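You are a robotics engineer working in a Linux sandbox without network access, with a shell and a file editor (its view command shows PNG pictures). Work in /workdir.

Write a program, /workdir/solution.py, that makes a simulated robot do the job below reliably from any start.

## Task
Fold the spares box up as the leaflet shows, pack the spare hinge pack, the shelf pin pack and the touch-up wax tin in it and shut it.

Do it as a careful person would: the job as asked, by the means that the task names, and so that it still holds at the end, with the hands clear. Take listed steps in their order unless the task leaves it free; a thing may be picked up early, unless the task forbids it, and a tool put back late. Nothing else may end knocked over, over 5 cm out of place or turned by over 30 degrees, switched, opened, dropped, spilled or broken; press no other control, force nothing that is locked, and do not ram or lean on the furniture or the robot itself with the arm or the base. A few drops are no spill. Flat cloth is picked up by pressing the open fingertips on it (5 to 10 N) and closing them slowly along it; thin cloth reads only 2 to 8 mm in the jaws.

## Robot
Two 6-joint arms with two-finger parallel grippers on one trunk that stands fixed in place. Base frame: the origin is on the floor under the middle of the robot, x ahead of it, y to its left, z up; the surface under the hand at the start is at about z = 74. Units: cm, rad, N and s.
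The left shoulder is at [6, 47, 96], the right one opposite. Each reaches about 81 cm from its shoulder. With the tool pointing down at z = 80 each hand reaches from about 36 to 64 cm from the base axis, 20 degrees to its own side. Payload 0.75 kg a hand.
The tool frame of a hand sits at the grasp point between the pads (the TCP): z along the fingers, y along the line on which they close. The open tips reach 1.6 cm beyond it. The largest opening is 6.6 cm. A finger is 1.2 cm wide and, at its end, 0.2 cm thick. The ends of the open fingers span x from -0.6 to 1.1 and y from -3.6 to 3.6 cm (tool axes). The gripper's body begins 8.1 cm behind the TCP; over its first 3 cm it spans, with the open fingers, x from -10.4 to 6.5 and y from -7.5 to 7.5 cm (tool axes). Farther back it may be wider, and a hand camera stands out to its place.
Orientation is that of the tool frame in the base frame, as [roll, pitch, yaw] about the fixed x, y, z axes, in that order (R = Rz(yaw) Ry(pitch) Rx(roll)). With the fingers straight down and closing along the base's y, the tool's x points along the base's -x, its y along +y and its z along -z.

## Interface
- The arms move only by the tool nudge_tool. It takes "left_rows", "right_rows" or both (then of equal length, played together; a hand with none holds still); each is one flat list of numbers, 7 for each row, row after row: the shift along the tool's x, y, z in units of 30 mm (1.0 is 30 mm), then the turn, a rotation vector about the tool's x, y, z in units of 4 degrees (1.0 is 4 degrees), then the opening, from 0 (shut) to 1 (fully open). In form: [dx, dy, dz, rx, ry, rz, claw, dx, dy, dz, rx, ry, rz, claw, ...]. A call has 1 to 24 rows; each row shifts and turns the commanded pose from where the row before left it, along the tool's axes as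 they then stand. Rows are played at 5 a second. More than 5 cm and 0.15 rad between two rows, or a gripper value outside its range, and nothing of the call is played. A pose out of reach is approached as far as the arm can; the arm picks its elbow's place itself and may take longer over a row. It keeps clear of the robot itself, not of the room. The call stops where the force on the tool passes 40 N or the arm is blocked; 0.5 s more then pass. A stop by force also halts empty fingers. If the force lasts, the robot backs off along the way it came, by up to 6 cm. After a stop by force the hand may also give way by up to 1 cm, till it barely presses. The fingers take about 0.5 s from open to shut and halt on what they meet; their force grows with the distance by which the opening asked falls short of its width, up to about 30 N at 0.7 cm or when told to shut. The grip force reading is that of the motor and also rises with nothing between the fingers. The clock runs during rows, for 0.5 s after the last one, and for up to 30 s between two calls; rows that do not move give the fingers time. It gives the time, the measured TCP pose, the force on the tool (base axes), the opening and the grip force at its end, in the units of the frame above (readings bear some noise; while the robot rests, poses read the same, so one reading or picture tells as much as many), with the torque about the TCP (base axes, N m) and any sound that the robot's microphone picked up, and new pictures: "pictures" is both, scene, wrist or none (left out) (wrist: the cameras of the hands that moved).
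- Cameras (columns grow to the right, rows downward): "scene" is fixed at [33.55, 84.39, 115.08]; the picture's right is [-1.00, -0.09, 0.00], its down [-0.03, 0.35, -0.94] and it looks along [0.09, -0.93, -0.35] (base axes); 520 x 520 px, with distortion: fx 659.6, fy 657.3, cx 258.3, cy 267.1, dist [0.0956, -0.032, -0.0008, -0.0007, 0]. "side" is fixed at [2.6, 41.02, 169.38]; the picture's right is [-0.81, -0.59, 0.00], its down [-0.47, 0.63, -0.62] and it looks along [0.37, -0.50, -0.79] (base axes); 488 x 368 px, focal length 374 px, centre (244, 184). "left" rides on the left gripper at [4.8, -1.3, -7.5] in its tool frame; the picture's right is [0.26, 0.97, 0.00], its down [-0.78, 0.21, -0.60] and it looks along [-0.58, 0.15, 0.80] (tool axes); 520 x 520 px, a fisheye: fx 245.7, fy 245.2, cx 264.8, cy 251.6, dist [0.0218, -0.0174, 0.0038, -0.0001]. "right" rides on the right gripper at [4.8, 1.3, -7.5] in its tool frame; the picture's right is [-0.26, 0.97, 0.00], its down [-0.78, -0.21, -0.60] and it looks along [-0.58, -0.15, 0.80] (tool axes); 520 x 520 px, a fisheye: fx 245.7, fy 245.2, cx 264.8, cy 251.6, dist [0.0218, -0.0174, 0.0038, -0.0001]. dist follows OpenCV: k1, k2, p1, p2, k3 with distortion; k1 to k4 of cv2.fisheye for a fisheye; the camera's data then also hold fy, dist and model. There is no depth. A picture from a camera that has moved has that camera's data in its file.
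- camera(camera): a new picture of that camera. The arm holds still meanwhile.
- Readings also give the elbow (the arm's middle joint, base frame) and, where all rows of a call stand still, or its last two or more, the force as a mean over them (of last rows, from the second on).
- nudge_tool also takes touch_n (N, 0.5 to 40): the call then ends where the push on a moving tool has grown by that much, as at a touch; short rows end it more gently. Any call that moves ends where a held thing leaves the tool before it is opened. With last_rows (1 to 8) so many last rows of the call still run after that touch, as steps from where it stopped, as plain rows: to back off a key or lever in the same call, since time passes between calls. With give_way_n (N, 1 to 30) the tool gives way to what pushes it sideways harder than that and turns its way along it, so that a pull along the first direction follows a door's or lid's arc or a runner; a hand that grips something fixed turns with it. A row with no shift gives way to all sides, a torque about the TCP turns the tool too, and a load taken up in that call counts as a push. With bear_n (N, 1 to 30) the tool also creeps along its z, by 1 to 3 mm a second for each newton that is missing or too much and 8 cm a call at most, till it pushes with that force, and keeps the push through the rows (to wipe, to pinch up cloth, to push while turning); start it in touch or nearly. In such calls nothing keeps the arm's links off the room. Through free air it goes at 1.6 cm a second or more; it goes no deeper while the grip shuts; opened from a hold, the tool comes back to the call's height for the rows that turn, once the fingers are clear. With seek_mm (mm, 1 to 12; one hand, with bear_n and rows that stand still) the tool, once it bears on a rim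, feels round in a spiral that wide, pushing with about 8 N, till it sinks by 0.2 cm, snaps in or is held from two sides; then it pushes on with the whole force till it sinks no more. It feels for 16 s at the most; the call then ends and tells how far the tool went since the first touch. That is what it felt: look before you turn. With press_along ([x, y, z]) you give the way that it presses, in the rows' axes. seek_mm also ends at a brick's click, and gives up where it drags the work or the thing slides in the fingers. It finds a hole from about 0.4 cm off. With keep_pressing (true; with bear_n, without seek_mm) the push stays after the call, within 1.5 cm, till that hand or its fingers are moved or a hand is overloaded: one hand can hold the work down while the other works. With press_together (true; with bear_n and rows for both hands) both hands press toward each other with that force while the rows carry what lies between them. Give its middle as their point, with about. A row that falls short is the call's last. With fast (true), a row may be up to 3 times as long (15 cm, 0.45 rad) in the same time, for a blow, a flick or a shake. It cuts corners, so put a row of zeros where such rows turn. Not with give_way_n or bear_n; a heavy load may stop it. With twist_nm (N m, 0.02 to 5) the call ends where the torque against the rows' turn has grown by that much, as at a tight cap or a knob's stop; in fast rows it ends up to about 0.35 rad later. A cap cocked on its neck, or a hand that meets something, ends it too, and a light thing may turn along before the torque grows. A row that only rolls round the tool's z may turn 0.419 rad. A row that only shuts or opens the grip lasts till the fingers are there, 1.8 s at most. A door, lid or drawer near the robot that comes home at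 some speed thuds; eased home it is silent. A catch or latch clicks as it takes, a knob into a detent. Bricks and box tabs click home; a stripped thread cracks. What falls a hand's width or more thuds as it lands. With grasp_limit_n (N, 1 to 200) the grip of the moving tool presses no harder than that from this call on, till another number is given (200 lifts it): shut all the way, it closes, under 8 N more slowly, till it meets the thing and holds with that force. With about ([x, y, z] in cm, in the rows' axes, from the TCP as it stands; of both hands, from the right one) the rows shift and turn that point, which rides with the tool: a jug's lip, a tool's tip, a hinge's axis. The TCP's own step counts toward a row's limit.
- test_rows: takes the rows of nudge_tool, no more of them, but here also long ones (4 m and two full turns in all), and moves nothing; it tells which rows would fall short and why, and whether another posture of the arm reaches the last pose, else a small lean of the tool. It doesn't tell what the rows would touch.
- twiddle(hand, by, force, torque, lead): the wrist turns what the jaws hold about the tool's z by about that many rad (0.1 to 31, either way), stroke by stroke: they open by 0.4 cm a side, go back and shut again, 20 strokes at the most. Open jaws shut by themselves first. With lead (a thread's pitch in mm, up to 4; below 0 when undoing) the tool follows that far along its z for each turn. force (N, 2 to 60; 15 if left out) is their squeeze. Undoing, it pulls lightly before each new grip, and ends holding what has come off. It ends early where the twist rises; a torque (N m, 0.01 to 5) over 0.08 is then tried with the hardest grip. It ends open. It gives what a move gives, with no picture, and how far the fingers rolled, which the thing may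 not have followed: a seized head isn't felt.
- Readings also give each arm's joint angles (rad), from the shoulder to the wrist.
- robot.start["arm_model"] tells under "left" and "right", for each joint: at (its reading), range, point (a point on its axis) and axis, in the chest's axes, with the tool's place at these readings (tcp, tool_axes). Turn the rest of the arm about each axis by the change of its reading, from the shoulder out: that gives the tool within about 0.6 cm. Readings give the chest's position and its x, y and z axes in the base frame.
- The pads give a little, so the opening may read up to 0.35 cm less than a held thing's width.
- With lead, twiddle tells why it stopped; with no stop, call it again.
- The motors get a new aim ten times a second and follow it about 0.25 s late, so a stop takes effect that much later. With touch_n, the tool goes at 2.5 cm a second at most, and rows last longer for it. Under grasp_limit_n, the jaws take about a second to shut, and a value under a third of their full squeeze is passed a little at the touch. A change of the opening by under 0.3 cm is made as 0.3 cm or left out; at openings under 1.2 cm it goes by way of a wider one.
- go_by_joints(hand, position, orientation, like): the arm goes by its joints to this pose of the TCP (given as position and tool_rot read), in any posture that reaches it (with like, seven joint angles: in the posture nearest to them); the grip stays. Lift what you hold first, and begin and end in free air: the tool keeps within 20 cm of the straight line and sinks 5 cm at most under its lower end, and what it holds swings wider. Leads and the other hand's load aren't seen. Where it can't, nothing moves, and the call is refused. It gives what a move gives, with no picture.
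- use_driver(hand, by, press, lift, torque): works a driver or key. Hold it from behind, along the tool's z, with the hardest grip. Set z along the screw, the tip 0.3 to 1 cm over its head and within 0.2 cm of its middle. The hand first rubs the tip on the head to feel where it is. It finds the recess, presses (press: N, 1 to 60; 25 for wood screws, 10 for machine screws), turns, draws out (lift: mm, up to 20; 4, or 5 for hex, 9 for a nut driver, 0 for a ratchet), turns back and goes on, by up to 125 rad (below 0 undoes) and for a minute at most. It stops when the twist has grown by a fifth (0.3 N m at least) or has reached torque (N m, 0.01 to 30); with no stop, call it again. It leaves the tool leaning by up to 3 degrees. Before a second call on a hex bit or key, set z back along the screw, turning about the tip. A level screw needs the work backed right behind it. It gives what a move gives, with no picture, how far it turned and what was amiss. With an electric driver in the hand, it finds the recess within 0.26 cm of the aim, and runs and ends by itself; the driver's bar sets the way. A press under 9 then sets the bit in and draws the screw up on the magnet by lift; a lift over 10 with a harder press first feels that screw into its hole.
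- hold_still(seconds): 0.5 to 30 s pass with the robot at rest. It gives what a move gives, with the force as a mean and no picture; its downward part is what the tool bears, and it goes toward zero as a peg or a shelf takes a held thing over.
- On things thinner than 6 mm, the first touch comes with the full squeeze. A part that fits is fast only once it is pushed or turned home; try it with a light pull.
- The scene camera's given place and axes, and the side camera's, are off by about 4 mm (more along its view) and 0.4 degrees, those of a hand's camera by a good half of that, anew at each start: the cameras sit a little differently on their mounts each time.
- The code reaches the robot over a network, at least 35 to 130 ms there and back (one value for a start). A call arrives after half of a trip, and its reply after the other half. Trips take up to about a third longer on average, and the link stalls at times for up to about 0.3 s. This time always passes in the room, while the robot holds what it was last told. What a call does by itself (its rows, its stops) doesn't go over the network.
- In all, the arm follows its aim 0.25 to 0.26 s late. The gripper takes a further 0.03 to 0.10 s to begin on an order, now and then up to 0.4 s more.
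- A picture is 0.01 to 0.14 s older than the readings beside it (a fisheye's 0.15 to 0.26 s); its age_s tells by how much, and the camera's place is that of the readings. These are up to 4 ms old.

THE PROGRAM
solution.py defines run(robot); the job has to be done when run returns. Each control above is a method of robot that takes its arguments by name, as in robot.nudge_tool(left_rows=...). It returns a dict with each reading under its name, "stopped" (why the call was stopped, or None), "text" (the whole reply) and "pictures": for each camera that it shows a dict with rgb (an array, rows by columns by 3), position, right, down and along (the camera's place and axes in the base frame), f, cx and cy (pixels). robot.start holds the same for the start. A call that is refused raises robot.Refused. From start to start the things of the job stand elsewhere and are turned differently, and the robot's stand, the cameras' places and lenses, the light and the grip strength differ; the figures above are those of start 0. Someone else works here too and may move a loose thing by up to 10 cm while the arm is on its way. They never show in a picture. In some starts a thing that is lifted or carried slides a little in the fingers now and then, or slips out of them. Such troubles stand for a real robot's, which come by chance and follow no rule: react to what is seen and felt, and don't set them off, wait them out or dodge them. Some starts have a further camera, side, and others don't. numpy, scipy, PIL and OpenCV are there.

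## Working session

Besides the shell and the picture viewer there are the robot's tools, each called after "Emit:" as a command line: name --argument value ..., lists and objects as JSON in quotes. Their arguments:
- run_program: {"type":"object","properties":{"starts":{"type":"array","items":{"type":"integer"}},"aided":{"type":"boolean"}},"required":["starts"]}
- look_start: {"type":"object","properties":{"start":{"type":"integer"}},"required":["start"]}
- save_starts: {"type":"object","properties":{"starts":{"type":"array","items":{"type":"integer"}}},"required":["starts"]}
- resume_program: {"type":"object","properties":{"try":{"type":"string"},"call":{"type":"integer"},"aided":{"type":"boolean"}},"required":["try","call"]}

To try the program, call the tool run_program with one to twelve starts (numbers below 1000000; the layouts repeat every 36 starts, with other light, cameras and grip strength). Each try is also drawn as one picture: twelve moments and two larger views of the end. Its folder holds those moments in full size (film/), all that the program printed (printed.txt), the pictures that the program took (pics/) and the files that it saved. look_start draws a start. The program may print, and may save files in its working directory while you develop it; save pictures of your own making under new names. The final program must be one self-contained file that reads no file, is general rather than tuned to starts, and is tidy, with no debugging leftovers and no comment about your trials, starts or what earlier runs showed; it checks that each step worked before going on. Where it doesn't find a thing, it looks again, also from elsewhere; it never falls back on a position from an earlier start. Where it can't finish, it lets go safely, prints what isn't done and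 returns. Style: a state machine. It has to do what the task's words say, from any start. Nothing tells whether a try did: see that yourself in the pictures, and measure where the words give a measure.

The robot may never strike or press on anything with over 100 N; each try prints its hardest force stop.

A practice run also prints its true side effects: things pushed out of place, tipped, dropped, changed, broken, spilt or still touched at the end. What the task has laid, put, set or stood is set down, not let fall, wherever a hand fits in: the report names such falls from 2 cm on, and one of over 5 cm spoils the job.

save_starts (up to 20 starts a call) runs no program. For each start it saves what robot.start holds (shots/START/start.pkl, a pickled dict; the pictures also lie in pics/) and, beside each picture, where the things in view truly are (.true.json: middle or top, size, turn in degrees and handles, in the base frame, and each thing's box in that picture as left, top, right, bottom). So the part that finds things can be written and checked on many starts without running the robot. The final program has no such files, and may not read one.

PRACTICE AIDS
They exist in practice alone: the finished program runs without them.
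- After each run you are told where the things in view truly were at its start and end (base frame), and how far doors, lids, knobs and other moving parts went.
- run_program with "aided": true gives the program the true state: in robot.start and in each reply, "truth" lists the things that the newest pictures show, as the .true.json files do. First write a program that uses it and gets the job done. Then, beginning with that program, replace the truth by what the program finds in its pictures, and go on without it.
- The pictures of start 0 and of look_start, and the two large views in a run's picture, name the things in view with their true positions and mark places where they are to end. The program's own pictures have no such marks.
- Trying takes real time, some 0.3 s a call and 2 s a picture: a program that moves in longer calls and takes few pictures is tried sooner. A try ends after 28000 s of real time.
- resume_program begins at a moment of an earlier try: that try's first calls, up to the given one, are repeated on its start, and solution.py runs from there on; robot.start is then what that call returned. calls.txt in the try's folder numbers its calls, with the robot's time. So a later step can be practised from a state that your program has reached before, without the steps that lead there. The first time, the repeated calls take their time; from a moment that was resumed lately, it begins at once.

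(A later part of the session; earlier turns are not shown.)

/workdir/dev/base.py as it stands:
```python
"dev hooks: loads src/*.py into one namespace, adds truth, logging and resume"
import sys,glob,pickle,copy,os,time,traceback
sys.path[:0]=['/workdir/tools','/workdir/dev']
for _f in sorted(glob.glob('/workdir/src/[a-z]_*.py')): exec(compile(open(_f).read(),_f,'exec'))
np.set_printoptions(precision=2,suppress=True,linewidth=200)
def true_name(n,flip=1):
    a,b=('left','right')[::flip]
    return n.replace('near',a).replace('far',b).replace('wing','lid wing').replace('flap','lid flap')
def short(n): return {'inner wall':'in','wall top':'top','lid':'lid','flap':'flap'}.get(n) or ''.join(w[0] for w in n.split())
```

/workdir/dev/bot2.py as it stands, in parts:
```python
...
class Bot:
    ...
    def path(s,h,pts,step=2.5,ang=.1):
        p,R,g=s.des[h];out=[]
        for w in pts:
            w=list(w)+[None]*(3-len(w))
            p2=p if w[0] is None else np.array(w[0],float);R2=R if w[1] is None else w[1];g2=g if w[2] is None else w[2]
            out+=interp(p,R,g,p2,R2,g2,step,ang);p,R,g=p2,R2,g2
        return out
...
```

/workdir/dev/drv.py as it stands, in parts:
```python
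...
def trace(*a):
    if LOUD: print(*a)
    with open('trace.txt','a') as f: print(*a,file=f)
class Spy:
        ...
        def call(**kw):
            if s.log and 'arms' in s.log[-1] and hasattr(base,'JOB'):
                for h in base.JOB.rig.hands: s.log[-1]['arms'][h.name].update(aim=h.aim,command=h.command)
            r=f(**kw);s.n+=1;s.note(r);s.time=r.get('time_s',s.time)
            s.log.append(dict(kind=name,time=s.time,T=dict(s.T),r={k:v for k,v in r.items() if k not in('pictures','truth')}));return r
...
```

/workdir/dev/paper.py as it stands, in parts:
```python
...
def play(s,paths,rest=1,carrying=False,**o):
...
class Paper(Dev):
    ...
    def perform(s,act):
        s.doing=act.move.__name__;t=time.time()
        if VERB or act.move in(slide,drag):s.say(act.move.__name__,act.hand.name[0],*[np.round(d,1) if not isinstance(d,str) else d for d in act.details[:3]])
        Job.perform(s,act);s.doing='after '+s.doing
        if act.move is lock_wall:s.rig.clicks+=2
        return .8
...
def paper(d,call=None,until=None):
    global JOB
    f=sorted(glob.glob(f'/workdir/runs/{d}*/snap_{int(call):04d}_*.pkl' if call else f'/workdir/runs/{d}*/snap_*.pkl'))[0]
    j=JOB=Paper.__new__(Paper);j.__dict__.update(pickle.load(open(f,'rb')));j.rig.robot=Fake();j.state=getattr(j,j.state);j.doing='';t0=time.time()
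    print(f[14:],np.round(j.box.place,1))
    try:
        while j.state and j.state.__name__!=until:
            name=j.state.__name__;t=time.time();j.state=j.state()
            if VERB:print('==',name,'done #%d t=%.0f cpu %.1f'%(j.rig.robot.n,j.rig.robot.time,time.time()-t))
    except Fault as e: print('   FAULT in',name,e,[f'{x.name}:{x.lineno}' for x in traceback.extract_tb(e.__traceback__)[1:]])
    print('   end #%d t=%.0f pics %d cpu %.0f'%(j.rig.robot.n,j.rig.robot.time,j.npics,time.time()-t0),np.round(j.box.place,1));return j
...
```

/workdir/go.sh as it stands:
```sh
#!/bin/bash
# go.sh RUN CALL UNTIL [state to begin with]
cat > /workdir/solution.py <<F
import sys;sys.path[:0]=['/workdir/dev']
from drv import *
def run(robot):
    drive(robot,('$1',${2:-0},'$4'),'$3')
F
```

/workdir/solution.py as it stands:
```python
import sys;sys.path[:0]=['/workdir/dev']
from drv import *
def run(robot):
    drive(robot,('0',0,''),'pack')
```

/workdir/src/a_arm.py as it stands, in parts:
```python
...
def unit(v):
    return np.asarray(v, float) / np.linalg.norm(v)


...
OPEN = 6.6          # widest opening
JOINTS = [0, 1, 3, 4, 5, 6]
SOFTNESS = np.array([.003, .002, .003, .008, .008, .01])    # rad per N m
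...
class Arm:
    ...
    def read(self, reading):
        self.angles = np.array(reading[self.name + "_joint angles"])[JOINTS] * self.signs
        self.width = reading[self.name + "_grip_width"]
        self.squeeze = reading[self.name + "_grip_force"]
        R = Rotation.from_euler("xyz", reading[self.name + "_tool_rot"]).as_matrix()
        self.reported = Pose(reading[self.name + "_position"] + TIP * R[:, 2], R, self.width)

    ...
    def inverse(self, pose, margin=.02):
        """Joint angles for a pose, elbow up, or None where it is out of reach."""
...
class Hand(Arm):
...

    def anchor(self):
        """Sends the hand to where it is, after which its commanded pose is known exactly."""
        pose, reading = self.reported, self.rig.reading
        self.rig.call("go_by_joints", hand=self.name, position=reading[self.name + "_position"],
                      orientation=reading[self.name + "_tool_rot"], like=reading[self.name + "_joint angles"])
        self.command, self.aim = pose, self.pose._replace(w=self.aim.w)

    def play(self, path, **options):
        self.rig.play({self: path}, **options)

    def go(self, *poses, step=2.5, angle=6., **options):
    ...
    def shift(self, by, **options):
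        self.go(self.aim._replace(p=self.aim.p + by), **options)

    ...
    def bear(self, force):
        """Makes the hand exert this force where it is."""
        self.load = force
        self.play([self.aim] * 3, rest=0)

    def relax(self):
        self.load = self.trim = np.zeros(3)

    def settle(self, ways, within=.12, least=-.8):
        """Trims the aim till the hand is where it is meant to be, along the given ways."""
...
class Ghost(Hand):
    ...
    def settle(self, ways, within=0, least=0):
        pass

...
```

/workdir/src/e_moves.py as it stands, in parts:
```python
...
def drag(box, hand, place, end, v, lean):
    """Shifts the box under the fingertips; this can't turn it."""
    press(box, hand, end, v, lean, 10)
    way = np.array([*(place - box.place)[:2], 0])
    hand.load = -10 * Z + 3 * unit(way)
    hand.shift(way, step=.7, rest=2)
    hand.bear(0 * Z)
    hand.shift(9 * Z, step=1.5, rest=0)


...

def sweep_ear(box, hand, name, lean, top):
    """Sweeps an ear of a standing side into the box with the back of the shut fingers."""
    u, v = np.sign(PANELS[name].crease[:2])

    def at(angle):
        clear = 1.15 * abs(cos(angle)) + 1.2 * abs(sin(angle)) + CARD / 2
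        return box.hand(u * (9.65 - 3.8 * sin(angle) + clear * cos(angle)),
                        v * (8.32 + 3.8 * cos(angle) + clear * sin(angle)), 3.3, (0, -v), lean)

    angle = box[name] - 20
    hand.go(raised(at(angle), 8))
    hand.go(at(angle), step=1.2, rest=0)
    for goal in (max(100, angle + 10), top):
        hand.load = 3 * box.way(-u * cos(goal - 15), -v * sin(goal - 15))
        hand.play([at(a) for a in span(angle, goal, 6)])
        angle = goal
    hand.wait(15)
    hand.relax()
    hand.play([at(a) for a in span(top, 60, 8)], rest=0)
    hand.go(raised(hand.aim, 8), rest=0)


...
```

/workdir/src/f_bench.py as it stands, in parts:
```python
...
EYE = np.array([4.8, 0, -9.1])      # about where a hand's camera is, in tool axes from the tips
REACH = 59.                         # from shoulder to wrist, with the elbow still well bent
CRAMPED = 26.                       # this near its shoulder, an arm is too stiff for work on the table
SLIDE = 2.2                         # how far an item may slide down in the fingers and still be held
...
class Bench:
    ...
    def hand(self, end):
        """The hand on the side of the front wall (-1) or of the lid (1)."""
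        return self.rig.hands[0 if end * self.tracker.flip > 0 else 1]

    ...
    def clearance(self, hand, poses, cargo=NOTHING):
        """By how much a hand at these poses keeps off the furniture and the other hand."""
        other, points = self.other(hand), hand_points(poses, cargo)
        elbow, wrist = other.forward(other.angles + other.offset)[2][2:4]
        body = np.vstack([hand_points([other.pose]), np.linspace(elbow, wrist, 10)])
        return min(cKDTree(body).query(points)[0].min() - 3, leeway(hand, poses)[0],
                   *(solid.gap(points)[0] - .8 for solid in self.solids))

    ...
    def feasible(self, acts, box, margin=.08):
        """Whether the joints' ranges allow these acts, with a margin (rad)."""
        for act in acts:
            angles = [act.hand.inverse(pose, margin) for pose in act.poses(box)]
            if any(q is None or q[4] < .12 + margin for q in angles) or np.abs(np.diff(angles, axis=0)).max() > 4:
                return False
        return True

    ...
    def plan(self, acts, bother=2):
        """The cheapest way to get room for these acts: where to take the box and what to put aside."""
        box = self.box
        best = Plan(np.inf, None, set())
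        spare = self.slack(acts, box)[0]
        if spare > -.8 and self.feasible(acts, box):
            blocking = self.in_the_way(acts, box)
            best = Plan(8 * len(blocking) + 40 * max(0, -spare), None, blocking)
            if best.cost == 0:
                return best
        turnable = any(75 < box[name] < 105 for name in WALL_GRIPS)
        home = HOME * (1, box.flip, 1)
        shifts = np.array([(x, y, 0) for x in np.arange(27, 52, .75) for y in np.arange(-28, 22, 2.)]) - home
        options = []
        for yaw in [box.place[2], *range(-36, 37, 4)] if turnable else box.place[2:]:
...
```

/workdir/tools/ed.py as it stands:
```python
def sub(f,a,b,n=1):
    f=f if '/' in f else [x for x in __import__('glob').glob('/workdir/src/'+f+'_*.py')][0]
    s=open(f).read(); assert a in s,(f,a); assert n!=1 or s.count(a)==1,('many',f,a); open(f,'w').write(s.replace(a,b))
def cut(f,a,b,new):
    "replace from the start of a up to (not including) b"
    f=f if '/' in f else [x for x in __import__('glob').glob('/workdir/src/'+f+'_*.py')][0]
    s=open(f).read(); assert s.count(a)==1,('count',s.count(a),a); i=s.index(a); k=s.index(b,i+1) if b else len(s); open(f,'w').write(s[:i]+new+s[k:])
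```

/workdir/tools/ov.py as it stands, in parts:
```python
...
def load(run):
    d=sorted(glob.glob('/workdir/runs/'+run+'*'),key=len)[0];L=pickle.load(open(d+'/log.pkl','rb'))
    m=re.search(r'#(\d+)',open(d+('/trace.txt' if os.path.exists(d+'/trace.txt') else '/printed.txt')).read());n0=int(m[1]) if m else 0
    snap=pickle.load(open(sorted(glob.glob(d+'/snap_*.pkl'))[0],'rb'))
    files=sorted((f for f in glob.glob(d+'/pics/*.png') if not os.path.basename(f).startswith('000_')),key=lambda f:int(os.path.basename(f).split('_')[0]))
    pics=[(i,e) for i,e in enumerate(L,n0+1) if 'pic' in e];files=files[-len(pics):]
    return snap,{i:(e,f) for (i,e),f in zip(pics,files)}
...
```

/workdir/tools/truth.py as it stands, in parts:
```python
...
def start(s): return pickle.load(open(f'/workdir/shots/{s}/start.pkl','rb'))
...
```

```bash
cd /workdir && grep -v sight runs/097_start85/trace.txt | cut -c1-150 | sed -n '76,110p'; cat > /tmp/a.py <<'E'
import sys;sys.path[:0]=['/workdir/dev']
from drv import *
L=pickle.load(open('runs/097_start87/log.pkl','rb'))
for k in (0,2,19,23):
    r=L[k]['r'];print(k+1,r['left_position'],r['left_tool_rot'],r['left_joint angles'],r['right_position'])
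L=pickle.load(open('runs/097_start85/log.pkl','rb'))
for k in range(84,104):
    e=L[k]
    if 'arms' in e: a=e['arms']['right'];print(k+1,a['aim'].p,a['pose'].p,np.round(e['r']['right_force']))
    else: print(k+1,e['T']['spares box']['centre'])
E
python3 /tmp/a.py
```

```text
== lid_flaps #651 t=1269 fw=90/90 top=80/81 in=100/98 bw=5/7? flap=17/18 ns=91/90 nfe=90/90 nbe=85/85 fs=89/89 ffe=90/90 fbe=89/88 @38.8,-3.9,1 e-0.2,
#651 slide r [36.8 -4.   1.3]
#663   look r 1p q0.69  @37.0,-3.9,1 e-0.4,-0.1,-0
#663 prise l far wing
#684   look l 1p q0.80 fW=1/1 @36.7,-3.8,3 e-0.3,-0.1,0
#684 prise l far wing
#702   look l 1p q0.80 fW=14/14 @36.7,-3.7,4 e-0.3,-0.1,0
#702 prise l far wing
#718 press r
#727 fold_over l
#745   look l 2p q0.72 fW=89/90 @36.3,-3.8,8 e-0.2,-0.1,1
#745 fold_over l
#762   look l 2p q0.76 fW=95/96 @36.3,-3.8,8 e-0.2,-0.1,1
#766 slide r [39. -6. -4.]
#777   look r 1p q0.70  @39.1,-6.0,-4 e-0.3,0.0,-0
#777 prise l near wing
#792 prise l near wing
#806 press r
#816 fold_over l
#831   look l 1p q0.86 nW=91/91 @39.8,-6.5,-6 e-0.4,-0.1,-0
#834 prise l flap
#850 press r
#850 FAULT no free way for the right hand to [42. 13. 83.] ['lid_flaps:275', 'prise_up:155', 'strip:134', '__enter__:141', 'holding:234', 'perform:44'
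== recover #850 t=1672 fw=88/90 top=75/82 in=100/97 bw=3/8 flap=33/46 ns=89/89? nW=91/91 nfe=90/90 nbe=83/84 fs=90/89? fW=96/96 ffe=90/90? fbe=88/88 @
#858   look l 1p q0.84  @39.8,-8.2,-6 e-0.2,-0.1,0
== lid_flaps #858 t=1686 fw=90/90 top=75/82 in=100/97 bw=5/8 flap=37/46? ns=89/89 nW=91/91 nfe=90/90 nbe=84/84 fs=90/89 fW=96/96? ffe=90/90? fbe=88/88
#858 press r
#868 fold_over l
#883   look l 1p q0.81 flap=66/66 @39.7,-8.1,-6 e-0.3,0.0,0
END fw=90/90? top=75/82 in=100/97 bw=-0/8 flap=66/66 ns=89/89 nW=91/91 nfe=90/90? nbe=85/84 fs=90/89 fW=96/96 ffe=90/90? fbe=88/88 @39.7,-8.1,-6 e-0.3
1 [35.19, -0.61, 97.15] [3.112, -0.018, 3.138] [1.021, 0.929, 0.0, 0.375, 0.0, 1.871, 1.016] [37.44, -45.62, 98.48]
3 [35.18, -0.6, 97.08] [3.11, -0.017, 3.138] [1.021, 0.929, 0.0, 0.377, 0.0, 1.871, 1.016] [30.07, -40.04, 97.81]
20 [34.76, 0.12, 91.02] [2.992, -0.092, -3.138] [1.019, 1.031, 0.0, 0.391, 0.0, 1.894, 1.016] [30.14, -39.96, 97.86]
24 [34.61, 0.45, 89.37] [2.958, -0.112, -3.135] [1.019, 1.059, 0.0, 0.398, 0.0, 1.899, 1.016] [30.04, -39.97, 97.75]
85 [41.51 -3.17 75.4 ] [41.54 -3.26 75.01] [1. 2. 4.]
86 [41.51 -3.17 74.4 ] [41.45 -3.29 74.37] [-8. -9. 10.]
87 [41.51 -3.17 74.4 ] [41.55 -3.17 74.4 ] [ 2. -0. 15.]
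88 [38.18 -2.21 74.4 ] [39.05 -2.85 74.41] [13.  8.  3.]
89 [38.18 -2.21 74.4 ] [38.12 -2.19 74.38] [ 6.  7. -3.]
90 [38.18 -2.21 83.4 ] [38.31 -2.22 82.98] [ 0.  0. -7.]
91 [38.18 -2.21 83.4 ] [38.32 -2.2  83.09] [ 1.  2. -6.]
92 [41.4, -8.4, 74.1]
93 [39.55 -2.58 82.4 ] [39.73 -2.51 82.17] [-11. -12.   0.]
94 [39.55 -2.58 82.4 ] [39.73 -2.51 82.17] [-10. -12.   1.]
95 [41.4, -8.4, 74.1]
96 [39.55 -2.59 82.4 ] [39.75 -2.49 82.2 ] [-5. -6.  2.]
97 [39.55 -2.59 75.4 ] [39.5  -2.75 74.94] [-2. -2.  3.]
98 [39.55 -2.59 74.4 ] [39.55 -2.7  74.37] [-8. -8. 10.]
99 [39.55 -2.59 74.4 ] [39.65 -2.71 74.32] [-2. -2. 14.]
100 [38.96 -2.2  74.4 ] [39.6  -2.63 74.41] [9. 6. 6.]
101 [38.96 -2.2  74.4 ] [39.57 -2.68 74.35] [7. 4. 1.]
102 [38.96 -2.2  83.4 ] [39.02 -2.26 82.8 ] [ 1.  1. -8.]
103 [38.96 -2.2  83.4 ] [39.08 -2.19 82.97] [ 2.  2. -6.]
104 [41.4, -8.3, 74.1]
```

```bash
cd /workdir && PYTHONPATH=tools python3 - <<'E'
from ed import *
sub('e','''    hand.load = -10 * Z + 3 * unit(way)
    hand.shift(way, step=.7, rest=2)
    hand.bear(0 * Z)
''','''    hand.load = -10 * Z + 5 * unit(way)
    hand.shift(way + .4 * unit(way), step=.7, rest=2)
    hand.settle(unit(way), .25)
    hand.relax()
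    hand.bear(0 * Z)
''')
cut('a','    def anchor(self):','    def play(self, path, **options):\n        self.rig.play','''    def anchor(self):
        """Sends the hand to where it is, short of full stretch, after which its commanded pose is known."""
        pose, reading = self.reported, self.rig.reading
        wrist = pose.p - self.hand * pose.R[:, 2] - self.shoulder
        pull = max(0, np.linalg.norm(wrist) - REACH - 1) * unit(wrist)
        self.rig.call("go_by_joints", hand=self.name, position=(reading[self.name + "_position"] - pull).tolist(),
                      orientation=reading[self.name + "_tool_rot"], like=reading[self.name + "_joint angles"])
        self.command, self.aim = pose._replace(p=pose.p - pull), self.pose._replace(w=self.aim.w)

''')
sub('f','''REACH = 59.                         # from shoulder to wrist, with the elbow still well bent
''','')
sub('a','''JOINTS = [''','''REACH = 59.         # from shoulder to wrist, with the elbow still well bent
JOINTS = [''')
sub('f','''        if spare > -.8 and self.feasible(acts, box):
            blocking''','''        if spare > -.8 - bother / 120 and self.feasible(acts, box):
            blocking''')
sub('f','''        """The cheapest way to get room for these acts: where to take the box and what to put aside."""
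''','''        """The cheapest way to get room for these acts: where to take the box and what to put aside.

        The more `bother` it is to move the box, the less room will do.
        """
''')
E
cat > /tmp/a.py <<'E'
import sys;sys.path[:0]=['/workdir/dev']
from drv import *
class R: pass
for d in sorted(glob.glob('/workdir/shots/*'),key=lambda d:int(d.split('/')[-1])):
    r=R();r.start=pickle.load(open(d+'/start.pkl','rb'));j=Job(r);o=[]
    for h in j.rig.hands:
        p=h.reported;w=np.linalg.norm(p.p-h.hand*p.R[:,2]-h.shoulder)
        if w>57 or h.inverse(h.aim) is None or j.clearance(h,[h.aim])<3 or p.p[2]<86: o+=[h.name,p.p,round(w,1),h.inverse(h.aim) is None,round(j.clearance(h,[h.aim]),1)]
    if o: print(d.split('/')[-1],*o)
print(h.upper+h.fore,len(glob.glob('/workdir/shots/*')))
E
python3 /tmp/a.py
```

```text
0 left [28.55 -3.19 92.7 ] 58.4 False 9.8
4 left [35.05  3.33 99.9 ] 58.6 False 14.7
11 left [28.59 -2.38 94.94] 58.4 False 10.4
12 left [ 28.58   3.76 103.29] 57.0 False 12.3
14 left [ 28.81  -0.74 102.26] 60.1 False 17.9
15 left [35.22 -0.7  95.47] 60.1 False 14.9
19 left [35.17  0.08 95.62] 59.5 False 9.4
21 left [ 28.76   1.6  104.18] 59.2 False 15.2
24 left [35.12  1.58 99.37] 59.8 False 15.4
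28 left [35.    3.66 99.37] 58.2 False 15.9
30 left [35.07  2.17 94.83] 57.5 False 14.8
33 left [ 28.83  -0.4  102.78] 60.1 False 18.4
60.57759561378974 36
```

```bash
cd /workdir && sed -i 's/np.linalg.norm(wrist) - REACH - 1) \* unit(wrist)/np.linalg.norm(wrist) - REACH - .5) * unit(wrist)/' src/a_arm.py && ./go.sh 0 0 none && cat > tools/judge.py <<'E'
"python3 tools/judge.py RUN: faults and end state of dev runs"
import sys,glob,re
for d in sorted(glob.glob('/workdir/runs/'+sys.argv[1]+'*')):
    t=open(d+'/trace.txt').read();print(d[14:],'drags',t.count(' drag '),'slides',t.count(' slide '),'prises',t.count(' prise '),'folds',t.count(' fold_over '),'sweeps',t.count(' sweep_ear '),'locks',t.count(' lock_wall '))
    for l in t.split('\n'):
        if 'FAULT' in l: print('   ',re.sub(r'\(the readings.*?one|; the commanded pose is now the measured one','',l)[:230])
E
```

```text
(no output)
```

Emit:
run_program --starts '[96,97,98,99,100,101,102,103,104,105,106,107]' --aided true

```text
start 96: the program ran to its end; ended at 2088 s after 964 calls; force stops 1, the hardest at 40 N; side effects: none; picture: runs/098_start96/film.png
truly, at the start (base frame, cm): spares box middle [35.6, -7.6, 74.1], turned -4.0 degrees; spare hinge pack middle [59.3, -30.2, 75.2], turned -140.0 degrees; spares box inside top [35.6, -7.4, 74.3], turned -4.0 degrees; shelf pin pack middle [38.6, -55.0, 75.1], turned 3.0 degrees; touch-up wax tin middle [46.1, 37.6, 75.2], turned -54.0 degrees; spares box back wall middle [36.3, 3.7, 74.1], turned to -0.0 degrees (shut 90.0, open 0.0); spares box right front ear middle [47.2, -19.6, 74.1], turned to -0.0 degrees (shut 90.0, open 0.0); spares box inner wall middle [34.5, -24.8, 74.1], turned to -0.0 degrees (shut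 90.0, open 0.0); spares box lid middle [37.0, 14.5, 74.1], turned to 0.0 degrees (shut 90.0, open 0.0); spares box left back ear middle [24.1, 4.4, 74.1], turned to 0.0 degrees (shut 90.0, open 0.0); spares box wall top middle [34.7, -21.9, 74.1], turned to -0.0 degrees (shut 90.0, open 0.0); spares box right back ear middle [48.6, 2.9, 74.1], turned to 0.0 degrees (shut 90.0, open 0.0); spares box left lid wing middle [25.8, 15.6, 74.1], turned to 0.0 degrees (shut 90.0, open 0.0); spares box front wall middle [34.9, -18.9, 74.1], turned to -0.0 degrees (shut 90.0, open 0.0); spares box left side middle [23.3, -6.8, 74.1], turned to 0.0 degrees (shut 90.0, open 0.0); spares box right lid wing middle [48.3, 14.1, 74.1], turned to 0.0 degrees (shut 90.0, open 0.0)
truly, at the end (base frame, cm): spares box middle [36.2, -8.7, 74.1], turned -13.0 degrees; spare hinge pack middle [39.5, -9.9, 75.5], turned 77.0 degrees; spares box inside top [36.2, -8.5, 74.3], turned -13.0 degrees; shelf pin pack middle [31.7, -11.3, 75.4], turned 77.0 degrees; touch-up wax tin middle [33.3, -4.2, 75.5], turned -112.0 degrees; spares box wall top middle [34.3, -16.8, 79.5], turned to 83.6 degrees (shut 90.0, open 0.0); spares box front wall middle [34.2, -17.2, 76.8], turned to 89.5 degrees (shut 90.0, open 0.0); spares box inner wall middle [34.4, -16.5, 76.9], turned to 95.6 degrees (shut 90.0, open 0.0); spares box right front ear middle [40.9, -18.4, 76.8], turned to 89.6 degrees (shut 90.0, open 0.0); spares box lid flap middle [34.5, -16.0, 76.9], turned to 86.4 degrees (shut 90.0, open 0.0); spares box left front ear middle [27.7, -15.3, 76.8], turned to 89.6 degrees (shut 90.0, open 0.0); spares box lid middle [36.3, -8.0, 79.3], turned to 93.4 degrees (shut 90.0, open 0.0); spares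 box right side middle [45.6, -10.9, 76.8], turned to 89.5 degrees (shut 90.0, open 0.0); spares box right lid wing middle [45.2, -10.4, 77.2], turned to 91.1 degrees (shut 90.0, open 0.0); spares box left lid wing middle [27.4, -6.3, 77.2], turned to 91.9 degrees (shut 90.0, open 0.0); spares box left side middle [26.7, -6.5, 76.8], turned to 89.5 degrees (shut 90.0, open 0.0)
truly, parts that move: spares box back wall turns from 90 (shut) to 0 (open) degrees: -0 at the start, -0.8 to 90.5 on the way, 87.7 at the end; spares box right front ear turns from 90 (shut) to 0 (open) degrees: -0 at the start, -27.9 to 149.2 on the way, 89.6 at the end; spares box inner wall turns from 90 (shut) to 0 (open) degrees: -0 at the start, -0 to 109 on the way, 95.6 at the end; spares box lid turns from 90 (shut) to 0 (open) degrees: 0 at the start, -1.5 to 93.4 on the way, 93.4 at the end; spares box left back ear turns from 90 (shut) to 0 (open) degrees: 0 at the start, -49.8 to 141.6 on the way, 89.5 at the end; spares box wall top turns from 90 (shut) to 0 (open) degrees: -0 at the start, -0 to 110.6 on the way, 83.6 at the end; spares box right back ear turns from 90 (shut) to 0 (open) degrees: 0 at the start, -27.9 to 148 on the way, 89.5 at the end; spares box left lid wing turns from 90 (shut) to 0 (open) degrees: 0 at the start, 0 to 154.9 on the way, 91.9 at the end
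survey: stopped in row 9 (right hand): the force on the tool passed its limit at 40 N (the readings are from after the stop); the commanded pose is now the measured one
END 964 146 gap 0

start 97: the program ran to its end; ended at 1881 s after 847 calls; force stops 0; side effects: none; picture: runs/098_start97/film.png
truly, at the start (base frame, cm): spares box middle [39.7, -10.0, 74.1], turned 2.0 degrees; spare hinge pack middle [57.3, -30.9, 75.2], turned -109.0 degrees; spares box inside top [39.7, -9.9, 74.3], turned 2.0 degrees; shelf pin pack middle [33.1, -39.2, 75.1], turned -139.0 degrees; touch-up wax tin middle [39.7, 35.8, 75.2], turned -72.0 degrees; spares box left back ear middle [27.0, 0.9, 74.1], turned to 0.0 degrees (shut 90.0, open 0.0); spares box left lid wing middle [27.8, 12.1, 74.1], turned to 0.0 degrees (shut 90.0, open 0.0); spares box wall top middle [40.1, -24.4, 74.1], turned to -0.0 degrees (shut 90.0, open 0.0); spares box inner wall middle [40.1, -27.3, 74.1], turned to -0.0 degrees (shut 90.0, open 0.0); spares box left front ear middle [27.7, -21.6, 74.1], turned to -0.0 degrees (shut 90.0, open 0.0); spares box front wall middle [40.0, -21.4, 74.1], turned to -0.0 degrees (shut 90.0, open 0.0); spares box back wall middle [39.3, 1.3, 74.1], turned to -0.0 degrees (shut 90.0, open 0.0); spares box lid middle [39.0, 12.1, 74.1], turned to 0.0 degrees (shut 90.0, open 0.0); spares box left side middle [27.3, -10.4, 74.1], turned to 0.0 degrees (shut 90.0, open 0.0); spares box lid flap middle [38.8, 22.4, 74.1], turned to 0.0 degrees (shut 90.0, open 0.0); spares box right front ear middle [52.3, -21.0, 74.1], turned to -0.0 degrees (shut 90.0, open 0.0)
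truly, at the end (base frame, cm): spares box middle [38.9, -6.9, 74.1], turned -3.0 degrees; spare hinge pack middle [42.6, -7.3, 75.5], turned -93.0 degrees; spares box inside top [38.9, -6.7, 74.3], turned -3.0 degrees; shelf pin pack middle [35.0, -9.8, 75.4], turned -93.0 degrees; touch-up wax tin middle [35.0, -3.6, 75.5], turned -165.0 degrees; spares box wall top middle [38.5, -15.2, 79.5], turned to 83.9 degrees (shut 90.0, open 0.0); spares box left front ear middle [31.7, -14.9, 76.8], turned to 89.6 degrees (shut 90.0, open 0.0); spares box front wall middle [38.4, -15.5, 76.8], turned to 89.5 degrees (shut 90.0, open 0.0); spares box inner wall middle [38.5, -14.8, 76.9], turned to 95.3 degrees (shut 90.0, open 0.0); spares box lid flap middle [38.5, -14.4, 76.7], turned to 85.7 degrees (shut 90.0, open 0.0); spares box right front ear middle [45.2, -15.5, 76.8], turned to 89.6 degrees (shut 90.0, open 0.0); spares box lid middle [38.9, -6.2, 79.2], turned to 94.1 degrees (shut 90.0, open 0.0); spares box left side middle [29.2, -6.4, 76.8], turned to 89.6 degrees (shut 90.0, open 0.0); spares box left lid wing middle [29.8, -6.0, 77.1], turned to 92.0 degrees (shut 90.0, open 0.0); spares box right side middle [48.5, -7.3, 76.8], turned to 89.6 degrees (shut 90.0, open 0.0); spares box right lid wing middle [48.1, -6.9, 77.1], turned to 90.7 degrees (shut 90.0, open 0.0)
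truly, parts that move: spares box left back ear turns from 90 (shut) to 0 (open) degrees: 0 at the start, -53 to 148.2 on the way, 89.5 at the end; spares box left lid wing turns from 90 (shut) to 0 (open) degrees: 0 at the start, 0 to 155.2 on the way, 92 at the end; spares box wall top turns from 90 (shut) to 0 (open) degrees: -0 at the start, -0 to 112.7 on the way, 83.9 at the end; spares box inner wall turns from 90 (shut) to 0 (open) degrees: -0 at the start, -0 to 109.6 on the way, 95.3 at the end; spares box left front ear turns from 90 (shut) to 0 (open) degrees: -0 at the start, -53 to 143.2 on the way, 89.6 at the end; spares box front wall turns from 90 (shut) to 0 (open) degrees: -0 at the start, -1.3 to 90 on the way, 89.5 at the end; spares box back wall turns from 90 (shut) to 0 (open) degrees: -0 at the start, -0.4 to 90.5 on the way, 87.7 at the end; spares box lid turns from 90 (shut) to 0 (open) degrees: 0 at the start, -1.5 to 94.1 on the way, 94.1 at the end
END 847 125 gap -2

start 98: the program ran to its end; ended at 1990 s after 939 calls; force stops 0; side effects: none; picture: runs/098_start98/film.png
truly, at the start (base frame, cm): spares box middle [41.3, -7.9, 74.1], turned -6.0 degrees; spare hinge pack middle [65.9, -29.5, 75.2], turned -57.0 degrees; spares box inside top [41.3, -7.8, 74.3], turned -6.0 degrees; shelf pin pack middle [45.3, -33.3, 75.1], turned 172.0 degrees; touch-up wax tin middle [31.9, 32.6, 75.2], turned 162.0 degrees; spares box left back ear middle [30.3, 4.6, 74.1], turned to 0.0 degrees (shut 90.0, open 0.0); spares box back wall middle [42.5, 3.3, 74.1], turned to -0.0 degrees (shut 90.0, open 0.0); spares box left lid wing middle [32.5, 15.6, 74.1], turned to 0.0 degrees (shut 90.0, open 0.0);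 spares box lid middle [43.6, 14.1, 74.1], turned to 0.0 degrees (shut 90.0, open 0.0); spares box left side middle [29.1, -6.6, 74.1], turned to 0.0 degrees (shut 90.0, open 0.0); spares box wall top middle [39.8, -22.2, 74.1], turned to -0.0 degrees (shut 90.0, open 0.0); spares box inner wall middle [39.5, -25.1, 74.1], turned to -0.0 degrees (shut 90.0, open 0.0); spares box front wall middle [40.1, -19.2, 74.1], turned to -0.0 degrees (shut 90.0, open 0.0); spares box left front ear middle [27.9, -17.8, 74.1], turned to -0.0 degrees (shut 90.0, open 0.0); spares box right back ear middle [54.7, 2.0, 74.1], turned to 0.0 degrees (shut 90.0, open 0.0); spares box lid flap middle [44.7, 24.4, 74.1], turned to 0.0 degrees (shut 90.0, open 0.0)
truly, at the end (base frame, cm): spares box middle [38.2, -4.6, 74.1], turned 1.0 degrees; spare hinge pack middle [41.7, -4.6, 75.5], turned 91.0 degrees; spares box inside top [38.2, -4.5, 74.3], turned 1.0 degrees; shelf pin pack middle [34.4, -8.1, 75.4], turned -88.0 degrees; touch-up wax tin middle [34.2, -1.2, 75.5], turned 70.0 degrees; spares box wall top middle [38.3, -13.0, 79.5], turned to 82.0 degrees (shut 90.0, open 0.0); spares box left front ear middle [31.6, -13.0, 76.8], turned to 89.6 degrees (shut 90.0, open 0.0); spares box front wall middle [38.3, -13.3, 76.8], turned to 89.5 degrees (shut 90.0, open 0.0); spares box inner wall middle [38.3, -12.6, 76.9], turned to 97.1 degrees (shut 90.0, open 0.0); spares box lid flap middle [38.3, -12.1, 76.9], turned to 86.4 degrees (shut 90.0, open 0.0); spares box right front ear middle [45.0, -12.9, 76.8], turned to 89.6 degrees (shut 90.0, open 0.0); spares box left side middle [28.5, -4.7, 76.8], turned to 89.5 degrees (shut 90.0, open 0.0); spares box left lid wing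 middle [29.0, -4.3, 77.2], turned to 90.9 degrees (shut 90.0, open 0.0); spares box lid middle [38.2, -3.9, 79.3], turned to 93.4 degrees (shut 90.0, open 0.0); spares box left back ear middle [31.4, 3.6, 76.8], turned to 89.5 degrees (shut 90.0, open 0.0); spares box back wall middle [38.1, 4.1, 76.8], turned to 87.7 degrees (shut 90.0, open 0.0)
truly, parts that move: spares box left back ear turns from 90 (shut) to 0 (open) degrees: 0 at the start, -63.5 to 146.2 on the way, 89.5 at the end; spares box back wall turns from 90 (shut) to 0 (open) degrees: -0 at the start, -0.1 to 90.5 on the way, 87.7 at the end; spares box left lid wing turns from 90 (shut) to 0 (open) degrees: 0 at the start, 0 to 152.6 on the way, 90.9 at the end; spares box lid turns from 90 (shut) to 0 (open) degrees: 0 at the start, -1.6 to 93.4 on the way, 93.4 at the end; spares box left side turns from 90 (shut) to 0 (open) degrees: 0 at the start, 0 to 156.3 on the way, 89.5 at the end; spares box wall top turns from 90 (shut) to 0 (open) degrees: -0 at the start, -0 to 105.2 on the way, 82 at the end; spares box inner wall turns from 90 (shut) to 0 (open) degrees: -0 at the start, -0 to 109.2 on the way, 97.1 at the end; spares box front wall turns from 90 (shut) to 0 (open) degrees: -0 at the start, -0.8 to 90.5 on the way, 89.5 at the end
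ears: can't make out the near front ear
pack: the right hand can't reach [ 66.3 -29.9  75. ]
END 939 145 gap -0

start 99: the program ran to its end; ended at 2024 s after 958 calls; force stops 1, the hardest at 40 N; side effects: none; picture: runs/098_start99/film.png
truly, at the start (base frame, cm): spares box middle [40.8, 0.4, 74.1], turned -4.0 degrees; spare hinge pack middle [48.2, -32.6, 75.2], turned -168.0 degrees; spares box inside top [40.9, 0.5, 74.3], turned -4.0 degrees; shelf pin pack middle [29.2, -29.3, 75.1], turned -116.0 degrees; touch-up wax tin middle [56.6, 37.1, 75.2], turned -66.0 degrees; spares box inner wall middle [39.6, -16.8, 74.1], turned to -0.0 degrees (shut 90.0, open 0.0); spares box wall top middle [39.8, -13.9, 74.1], turned to -0.0 degrees (shut 90.0, open 0.0); spares box front wall middle [40.0, -10.9, 74.1], turned to -0.0 degrees (shut 90.0, open 0.0); spares box left front ear middle [27.7, -9.9, 74.1], turned to -0.0 degrees (shut 90.0, open 0.0); spares box right front ear middle [52.3, -11.8, 74.1], turned to -0.0 degrees (shut 90.0, open 0.0); spares box left back ear middle [29.4, 12.5, 74.1], turned to 0.0 degrees (shut 90.0, open 0.0); spares box left side middle [28.6, 1.3, 74.1], turned to 0.0 degrees (shut 90.0, open 0.0); spares box back wall middle [41.7, 11.7, 74.1], turned to -0.0 degrees (shut 90.0, open 0.0); spares box right side middle [53.1, -0.5, 74.1], turned to 0.0 degrees (shut 90.0, open 0.0); spares box left lid wing middle [31.3, 23.6, 74.1], turned to 0.0 degrees (shut 90.0, open 0.0); spares box lid middle [42.5, 22.4, 74.1], turned to 0.0 degrees (shut 90.0, open 0.0)
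truly, at the end (base frame, cm): spares box middle [38.1, -6.9, 74.1], turned -3.0 degrees; spare hinge pack middle [41.6, -6.8, 75.5], turned -93.0 degrees; spares box inside top [38.1, -6.7, 74.3], turned -3.0 degrees; shelf pin pack middle [34.0, -10.0, 75.4], turned -93.0 degrees; touch-up wax tin middle [34.3, -3.0, 75.5], turned -148.0 degrees; spares box wall top middle [37.6, -15.2, 79.5], turned to 82.0 degrees (shut 90.0, open 0.0); spares box left front ear middle [30.9, -14.9, 76.8], turned to 89.6 degrees (shut 90.0, open 0.0); spares box front wall middle [37.6, -15.6, 76.8], turned to 89.5 degrees (shut 90.0, open 0.0); spares box inner wall middle [37.7, -14.9, 76.9], turned to 97.2 degrees (shut 90.0, open 0.0); spares box lid flap middle [37.7, -14.4, 76.8], turned to 85.9 degrees (shut 90.0, open 0.0); spares box right front ear middle [44.4, -15.6, 76.8], turned to 89.6 degrees (shut 90.0, open 0.0); spares box lid middle [38.1, -6.2, 79.2], turned to 93.9 degrees (shut 90.0, open 0.0); spares box left side middle [28.4, -6.4, 76.8], turned to 89.5 degrees (shut 90.0, open 0.0); spares box left lid wing middle [29.1, -6.0, 77.2], turned to 94.8 degrees (shut 90.0, open 0.0); spares box right lid wing middle [47.2, -6.9, 77.2], turned to 92.6 degrees (shut 90.0, open 0.0); spares box right side middle [47.7, -7.4, 76.8], turned to 89.5 degrees (shut 90.0, open 0.0)
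truly, parts that move: spares box inner wall turns from 90 (shut) to 0 (open) degrees: -0 at the start, -0 to 109.2 on the way, 97.2 at the end; spares box wall top turns from 90 (shut) to 0 (open) degrees: -0 at the start, -0 to 105.7 on the way, 82 at the end; spares box front wall turns from 90 (shut) to 0 (open) degrees: -0 at the start, -1.4 to 90.5 on the way, 89.5 at the end; spares box left front ear turns from 90 (shut) to 0 (open) degrees: -0 at the start, -53.3 to 140.6 on the way, 89.6 at the end; spares box right front ear turns from 90 (shut) to 0 (open) degrees: -0 at the start, -27.2 to 147.2 on the way, 89.6 at the end; spares box left back ear turns from 90 (shut) to 0 (open) degrees: 0 at the start, -53.3 to 147.8 on the way, 89.5 at the end; spares box left side turns from 90 (shut) to 0 (open) degrees: 0 at the start, 0 to 153.2 on the way, 89.5 at the end; spares box back wall turns from 90 (shut) to 0 (open) degrees: -0 at the start, -0.6 to 90.5 on the way, 87.7 at the end
lid_flaps: stopped in row 4 (left hand): the force on the tool passed its limit at 40 N (the readings are from after the stop); the commanded pose is now the measured one
END 958 139 gap -2

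start 100: the program ran to its end; ended at 2029 s after 942 calls; force stops 1, the hardest at 40 N; side effects: none; picture: runs/098_start100/film.png
truly, at the start (base frame, cm): spares box middle [35.5, -9.3, 74.1], turned -4.0 degrees; spare hinge pack middle [50.3, -45.3, 75.2], turned 134.0 degrees; spares box inside top [35.5, -9.2, 74.3], turned -4.0 degrees; shelf pin pack middle [30.2, -36.9, 75.1], turned -112.0 degrees; touch-up wax tin middle [58.2, 34.5, 75.2], turned 99.0 degrees; spares box back wall middle [36.3, 2.0, 74.1], turned to -0.0 degrees (shut 90.0, open 0.0); spares box left back ear middle [24.0, 2.8, 74.1], turned to 0.0 degrees (shut 90.0, open 0.0); spares box lid middle [37.0, 12.8, 74.1], turned to 0.0 degrees (shut 90.0, open 0.0); spares box right front ear middle [47.0, -21.4, 74.1], turned to -0.0 degrees (shut 90.0, open 0.0); spares box inner wall middle [34.3, -26.5, 74.1], turned to -0.0 degrees (shut 90.0, open 0.0); spares box right back ear middle [48.6, 1.1, 74.1], turned to 0.0 degrees (shut 90.0, open 0.0); spares box wall top middle [34.5, -23.6, 74.1], turned to -0.0 degrees (shut 90.0, open 0.0); spares box left side middle [23.2, -8.5, 74.1], turned to 0.0 degrees (shut 90.0, open 0.0); spares box left lid wing middle [25.8, 13.9, 74.1], turned to 0.0 degrees (shut 90.0, open 0.0); spares box front wall middle [34.7, -20.6, 74.1], turned to -0.0 degrees (shut 90.0, open 0.0); spares box right side middle [47.8, -10.2, 74.1], turned to 0.0 degrees (shut 90.0, open 0.0)
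truly, at the end (base frame, cm): spares box middle [38.8, -7.9, 74.1], turned -5.0 degrees; spare hinge pack middle [42.4, -8.3, 75.5], turned -95.0 degrees; spares box inside top [38.8, -7.7, 74.3], turned -5.0 degrees; shelf pin pack middle [34.5, -10.9, 75.4], turned -95.0 degrees; touch-up wax tin middle [35.5, -3.4, 75.5], turned 24.0 degrees; spares box wall top middle [38.1, -16.2, 79.5], turned to 81.6 degrees (shut 90.0, open 0.0); spares box left front ear middle [31.4, -15.6, 76.8], turned to 89.6 degrees (shut 90.0, open 0.0); spares box front wall middle [38.1, -16.5, 76.8], turned to 89.5 degrees (shut 90.0, open 0.0); spares box inner wall middle [38.2, -15.8, 76.9], turned to 97.6 degrees (shut 90.0, open 0.0); spares box lid flap middle [38.2, -15.4, 76.7], turned to 85.7 degrees (shut 90.0, open 0.0); spares box right front ear middle [44.8, -16.8, 76.8], turned to 89.6 degrees (shut 90.0, open 0.0); spares box lid middle [38.9, -7.2, 79.2], turned to 94.1 degrees (shut 90.0, open 0.0); spares box left side middle [29.2, -7.1, 76.8], turned to 89.7 degrees (shut 90.0, open 0.0); spares box left lid wing middle [29.8, -6.7, 77.1], turned to 92.5 degrees (shut 90.0, open 0.0); spares box right lid wing middle [47.9, -8.2, 77.1], turned to 94.7 degrees (shut 90.0, open 0.0); spares box right side middle [48.5, -8.7, 76.8], turned to 89.6 degrees (shut 90.0, open 0.0)
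truly, parts that move: spares box back wall turns from 90 (shut) to 0 (open) degrees: -0 at the start, -0.7 to 90.5 on the way, 87.7 at the end; spares box left back ear turns from 90 (shut) to 0 (open) degrees: 0 at the start, -46.4 to 144 on the way, 89.5 at the end; spares box lid turns from 90 (shut) to 0 (open) degrees: 0 at the start, -1.5 to 94.1 on the way, 94.1 at the end; spares box right front ear turns from 90 (shut) to 0 (open) degrees: -0 at the start, -27.9 to 144.2 on the way, 89.6 at the end; spares box inner wall turns from 90 (shut) to 0 (open) degrees: -0 at the start, -0 to 109.3 on the way, 97.6 at the end; spares box right back ear turns from 90 (shut) to 0 (open) degrees: 0 at the start, -27.9 to 146.6 on the way, 89.5 at the end; spares box wall top turns from 90 (shut) to 0 (open) degrees: -0 at the start, -0 to 105.5 on the way, 81.6 at the end; spares box left side turns from 90 (shut) to 0 (open) degrees: 0 at the start, 0 to 151.2 on the way, 89.7 at the end
crease_inner_wall: stopped in row 13 (right hand): the force on the tool passed its limit at 40 N (the readings are from after the stop); the commanded pose is now the measured one
END 942 139 gap -2

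start 101: the program ran to its end; ended at 1962 s after 916 calls; force stops 0; side effects: none; picture: runs/098_start101/film.png
truly, at the start (base frame, cm): spares box middle [37.7, -8.2, 74.1], turned 24.0 degrees; spare hinge pack middle [42.0, -37.6, 75.2], turned -15.0 degrees; spares box inside top [37.6, -8.0, 74.3], turned 24.0 degrees; shelf pin pack middle [36.9, -47.5, 75.1], turned -21.0 degrees; touch-up wax tin middle [57.3, 35.6, 75.2], turned -146.0 degrees; spares box back wall middle [33.0, 2.1, 74.1], turned to -0.0 degrees (shut 90.0, open 0.0); spares box lid middle [28.6, 12.0, 74.1], turned to 0.0 degrees (shut 90.0, open 0.0); spares box right back ear middle [44.2, 7.1, 74.1], turned to 0.0 degrees (shut 90.0, open 0.0); spares box right lid wing middle [38.7, 16.9, 74.1], turned to 0.0 degrees (shut 90.0, open 0.0); spares box inner wall middle [44.8, -23.9, 74.1], turned to -0.0 degrees (shut 90.0, open 0.0); spares box left back ear middle [21.8, -3.0, 74.1], turned to 0.0 degrees (shut 90.0, open 0.0); spares box wall top middle [43.6, -21.2, 74.1], turned to -0.0 degrees (shut 90.0, open 0.0); spares box right side middle [48.9, -3.1, 74.1], turned to 0.0 degrees (shut 90.0, open 0.0); spares box left lid wing middle [18.2, 7.6, 74.1], turned to 0.0 degrees (shut 90.0, open 0.0); spares box left front ear middle [31.1, -23.5, 74.1], turned to -0.0 degrees (shut 90.0, open 0.0); spares box front wall middle [42.3, -18.5, 74.1], turned to -0.0 degrees (shut 90.0, open 0.0)
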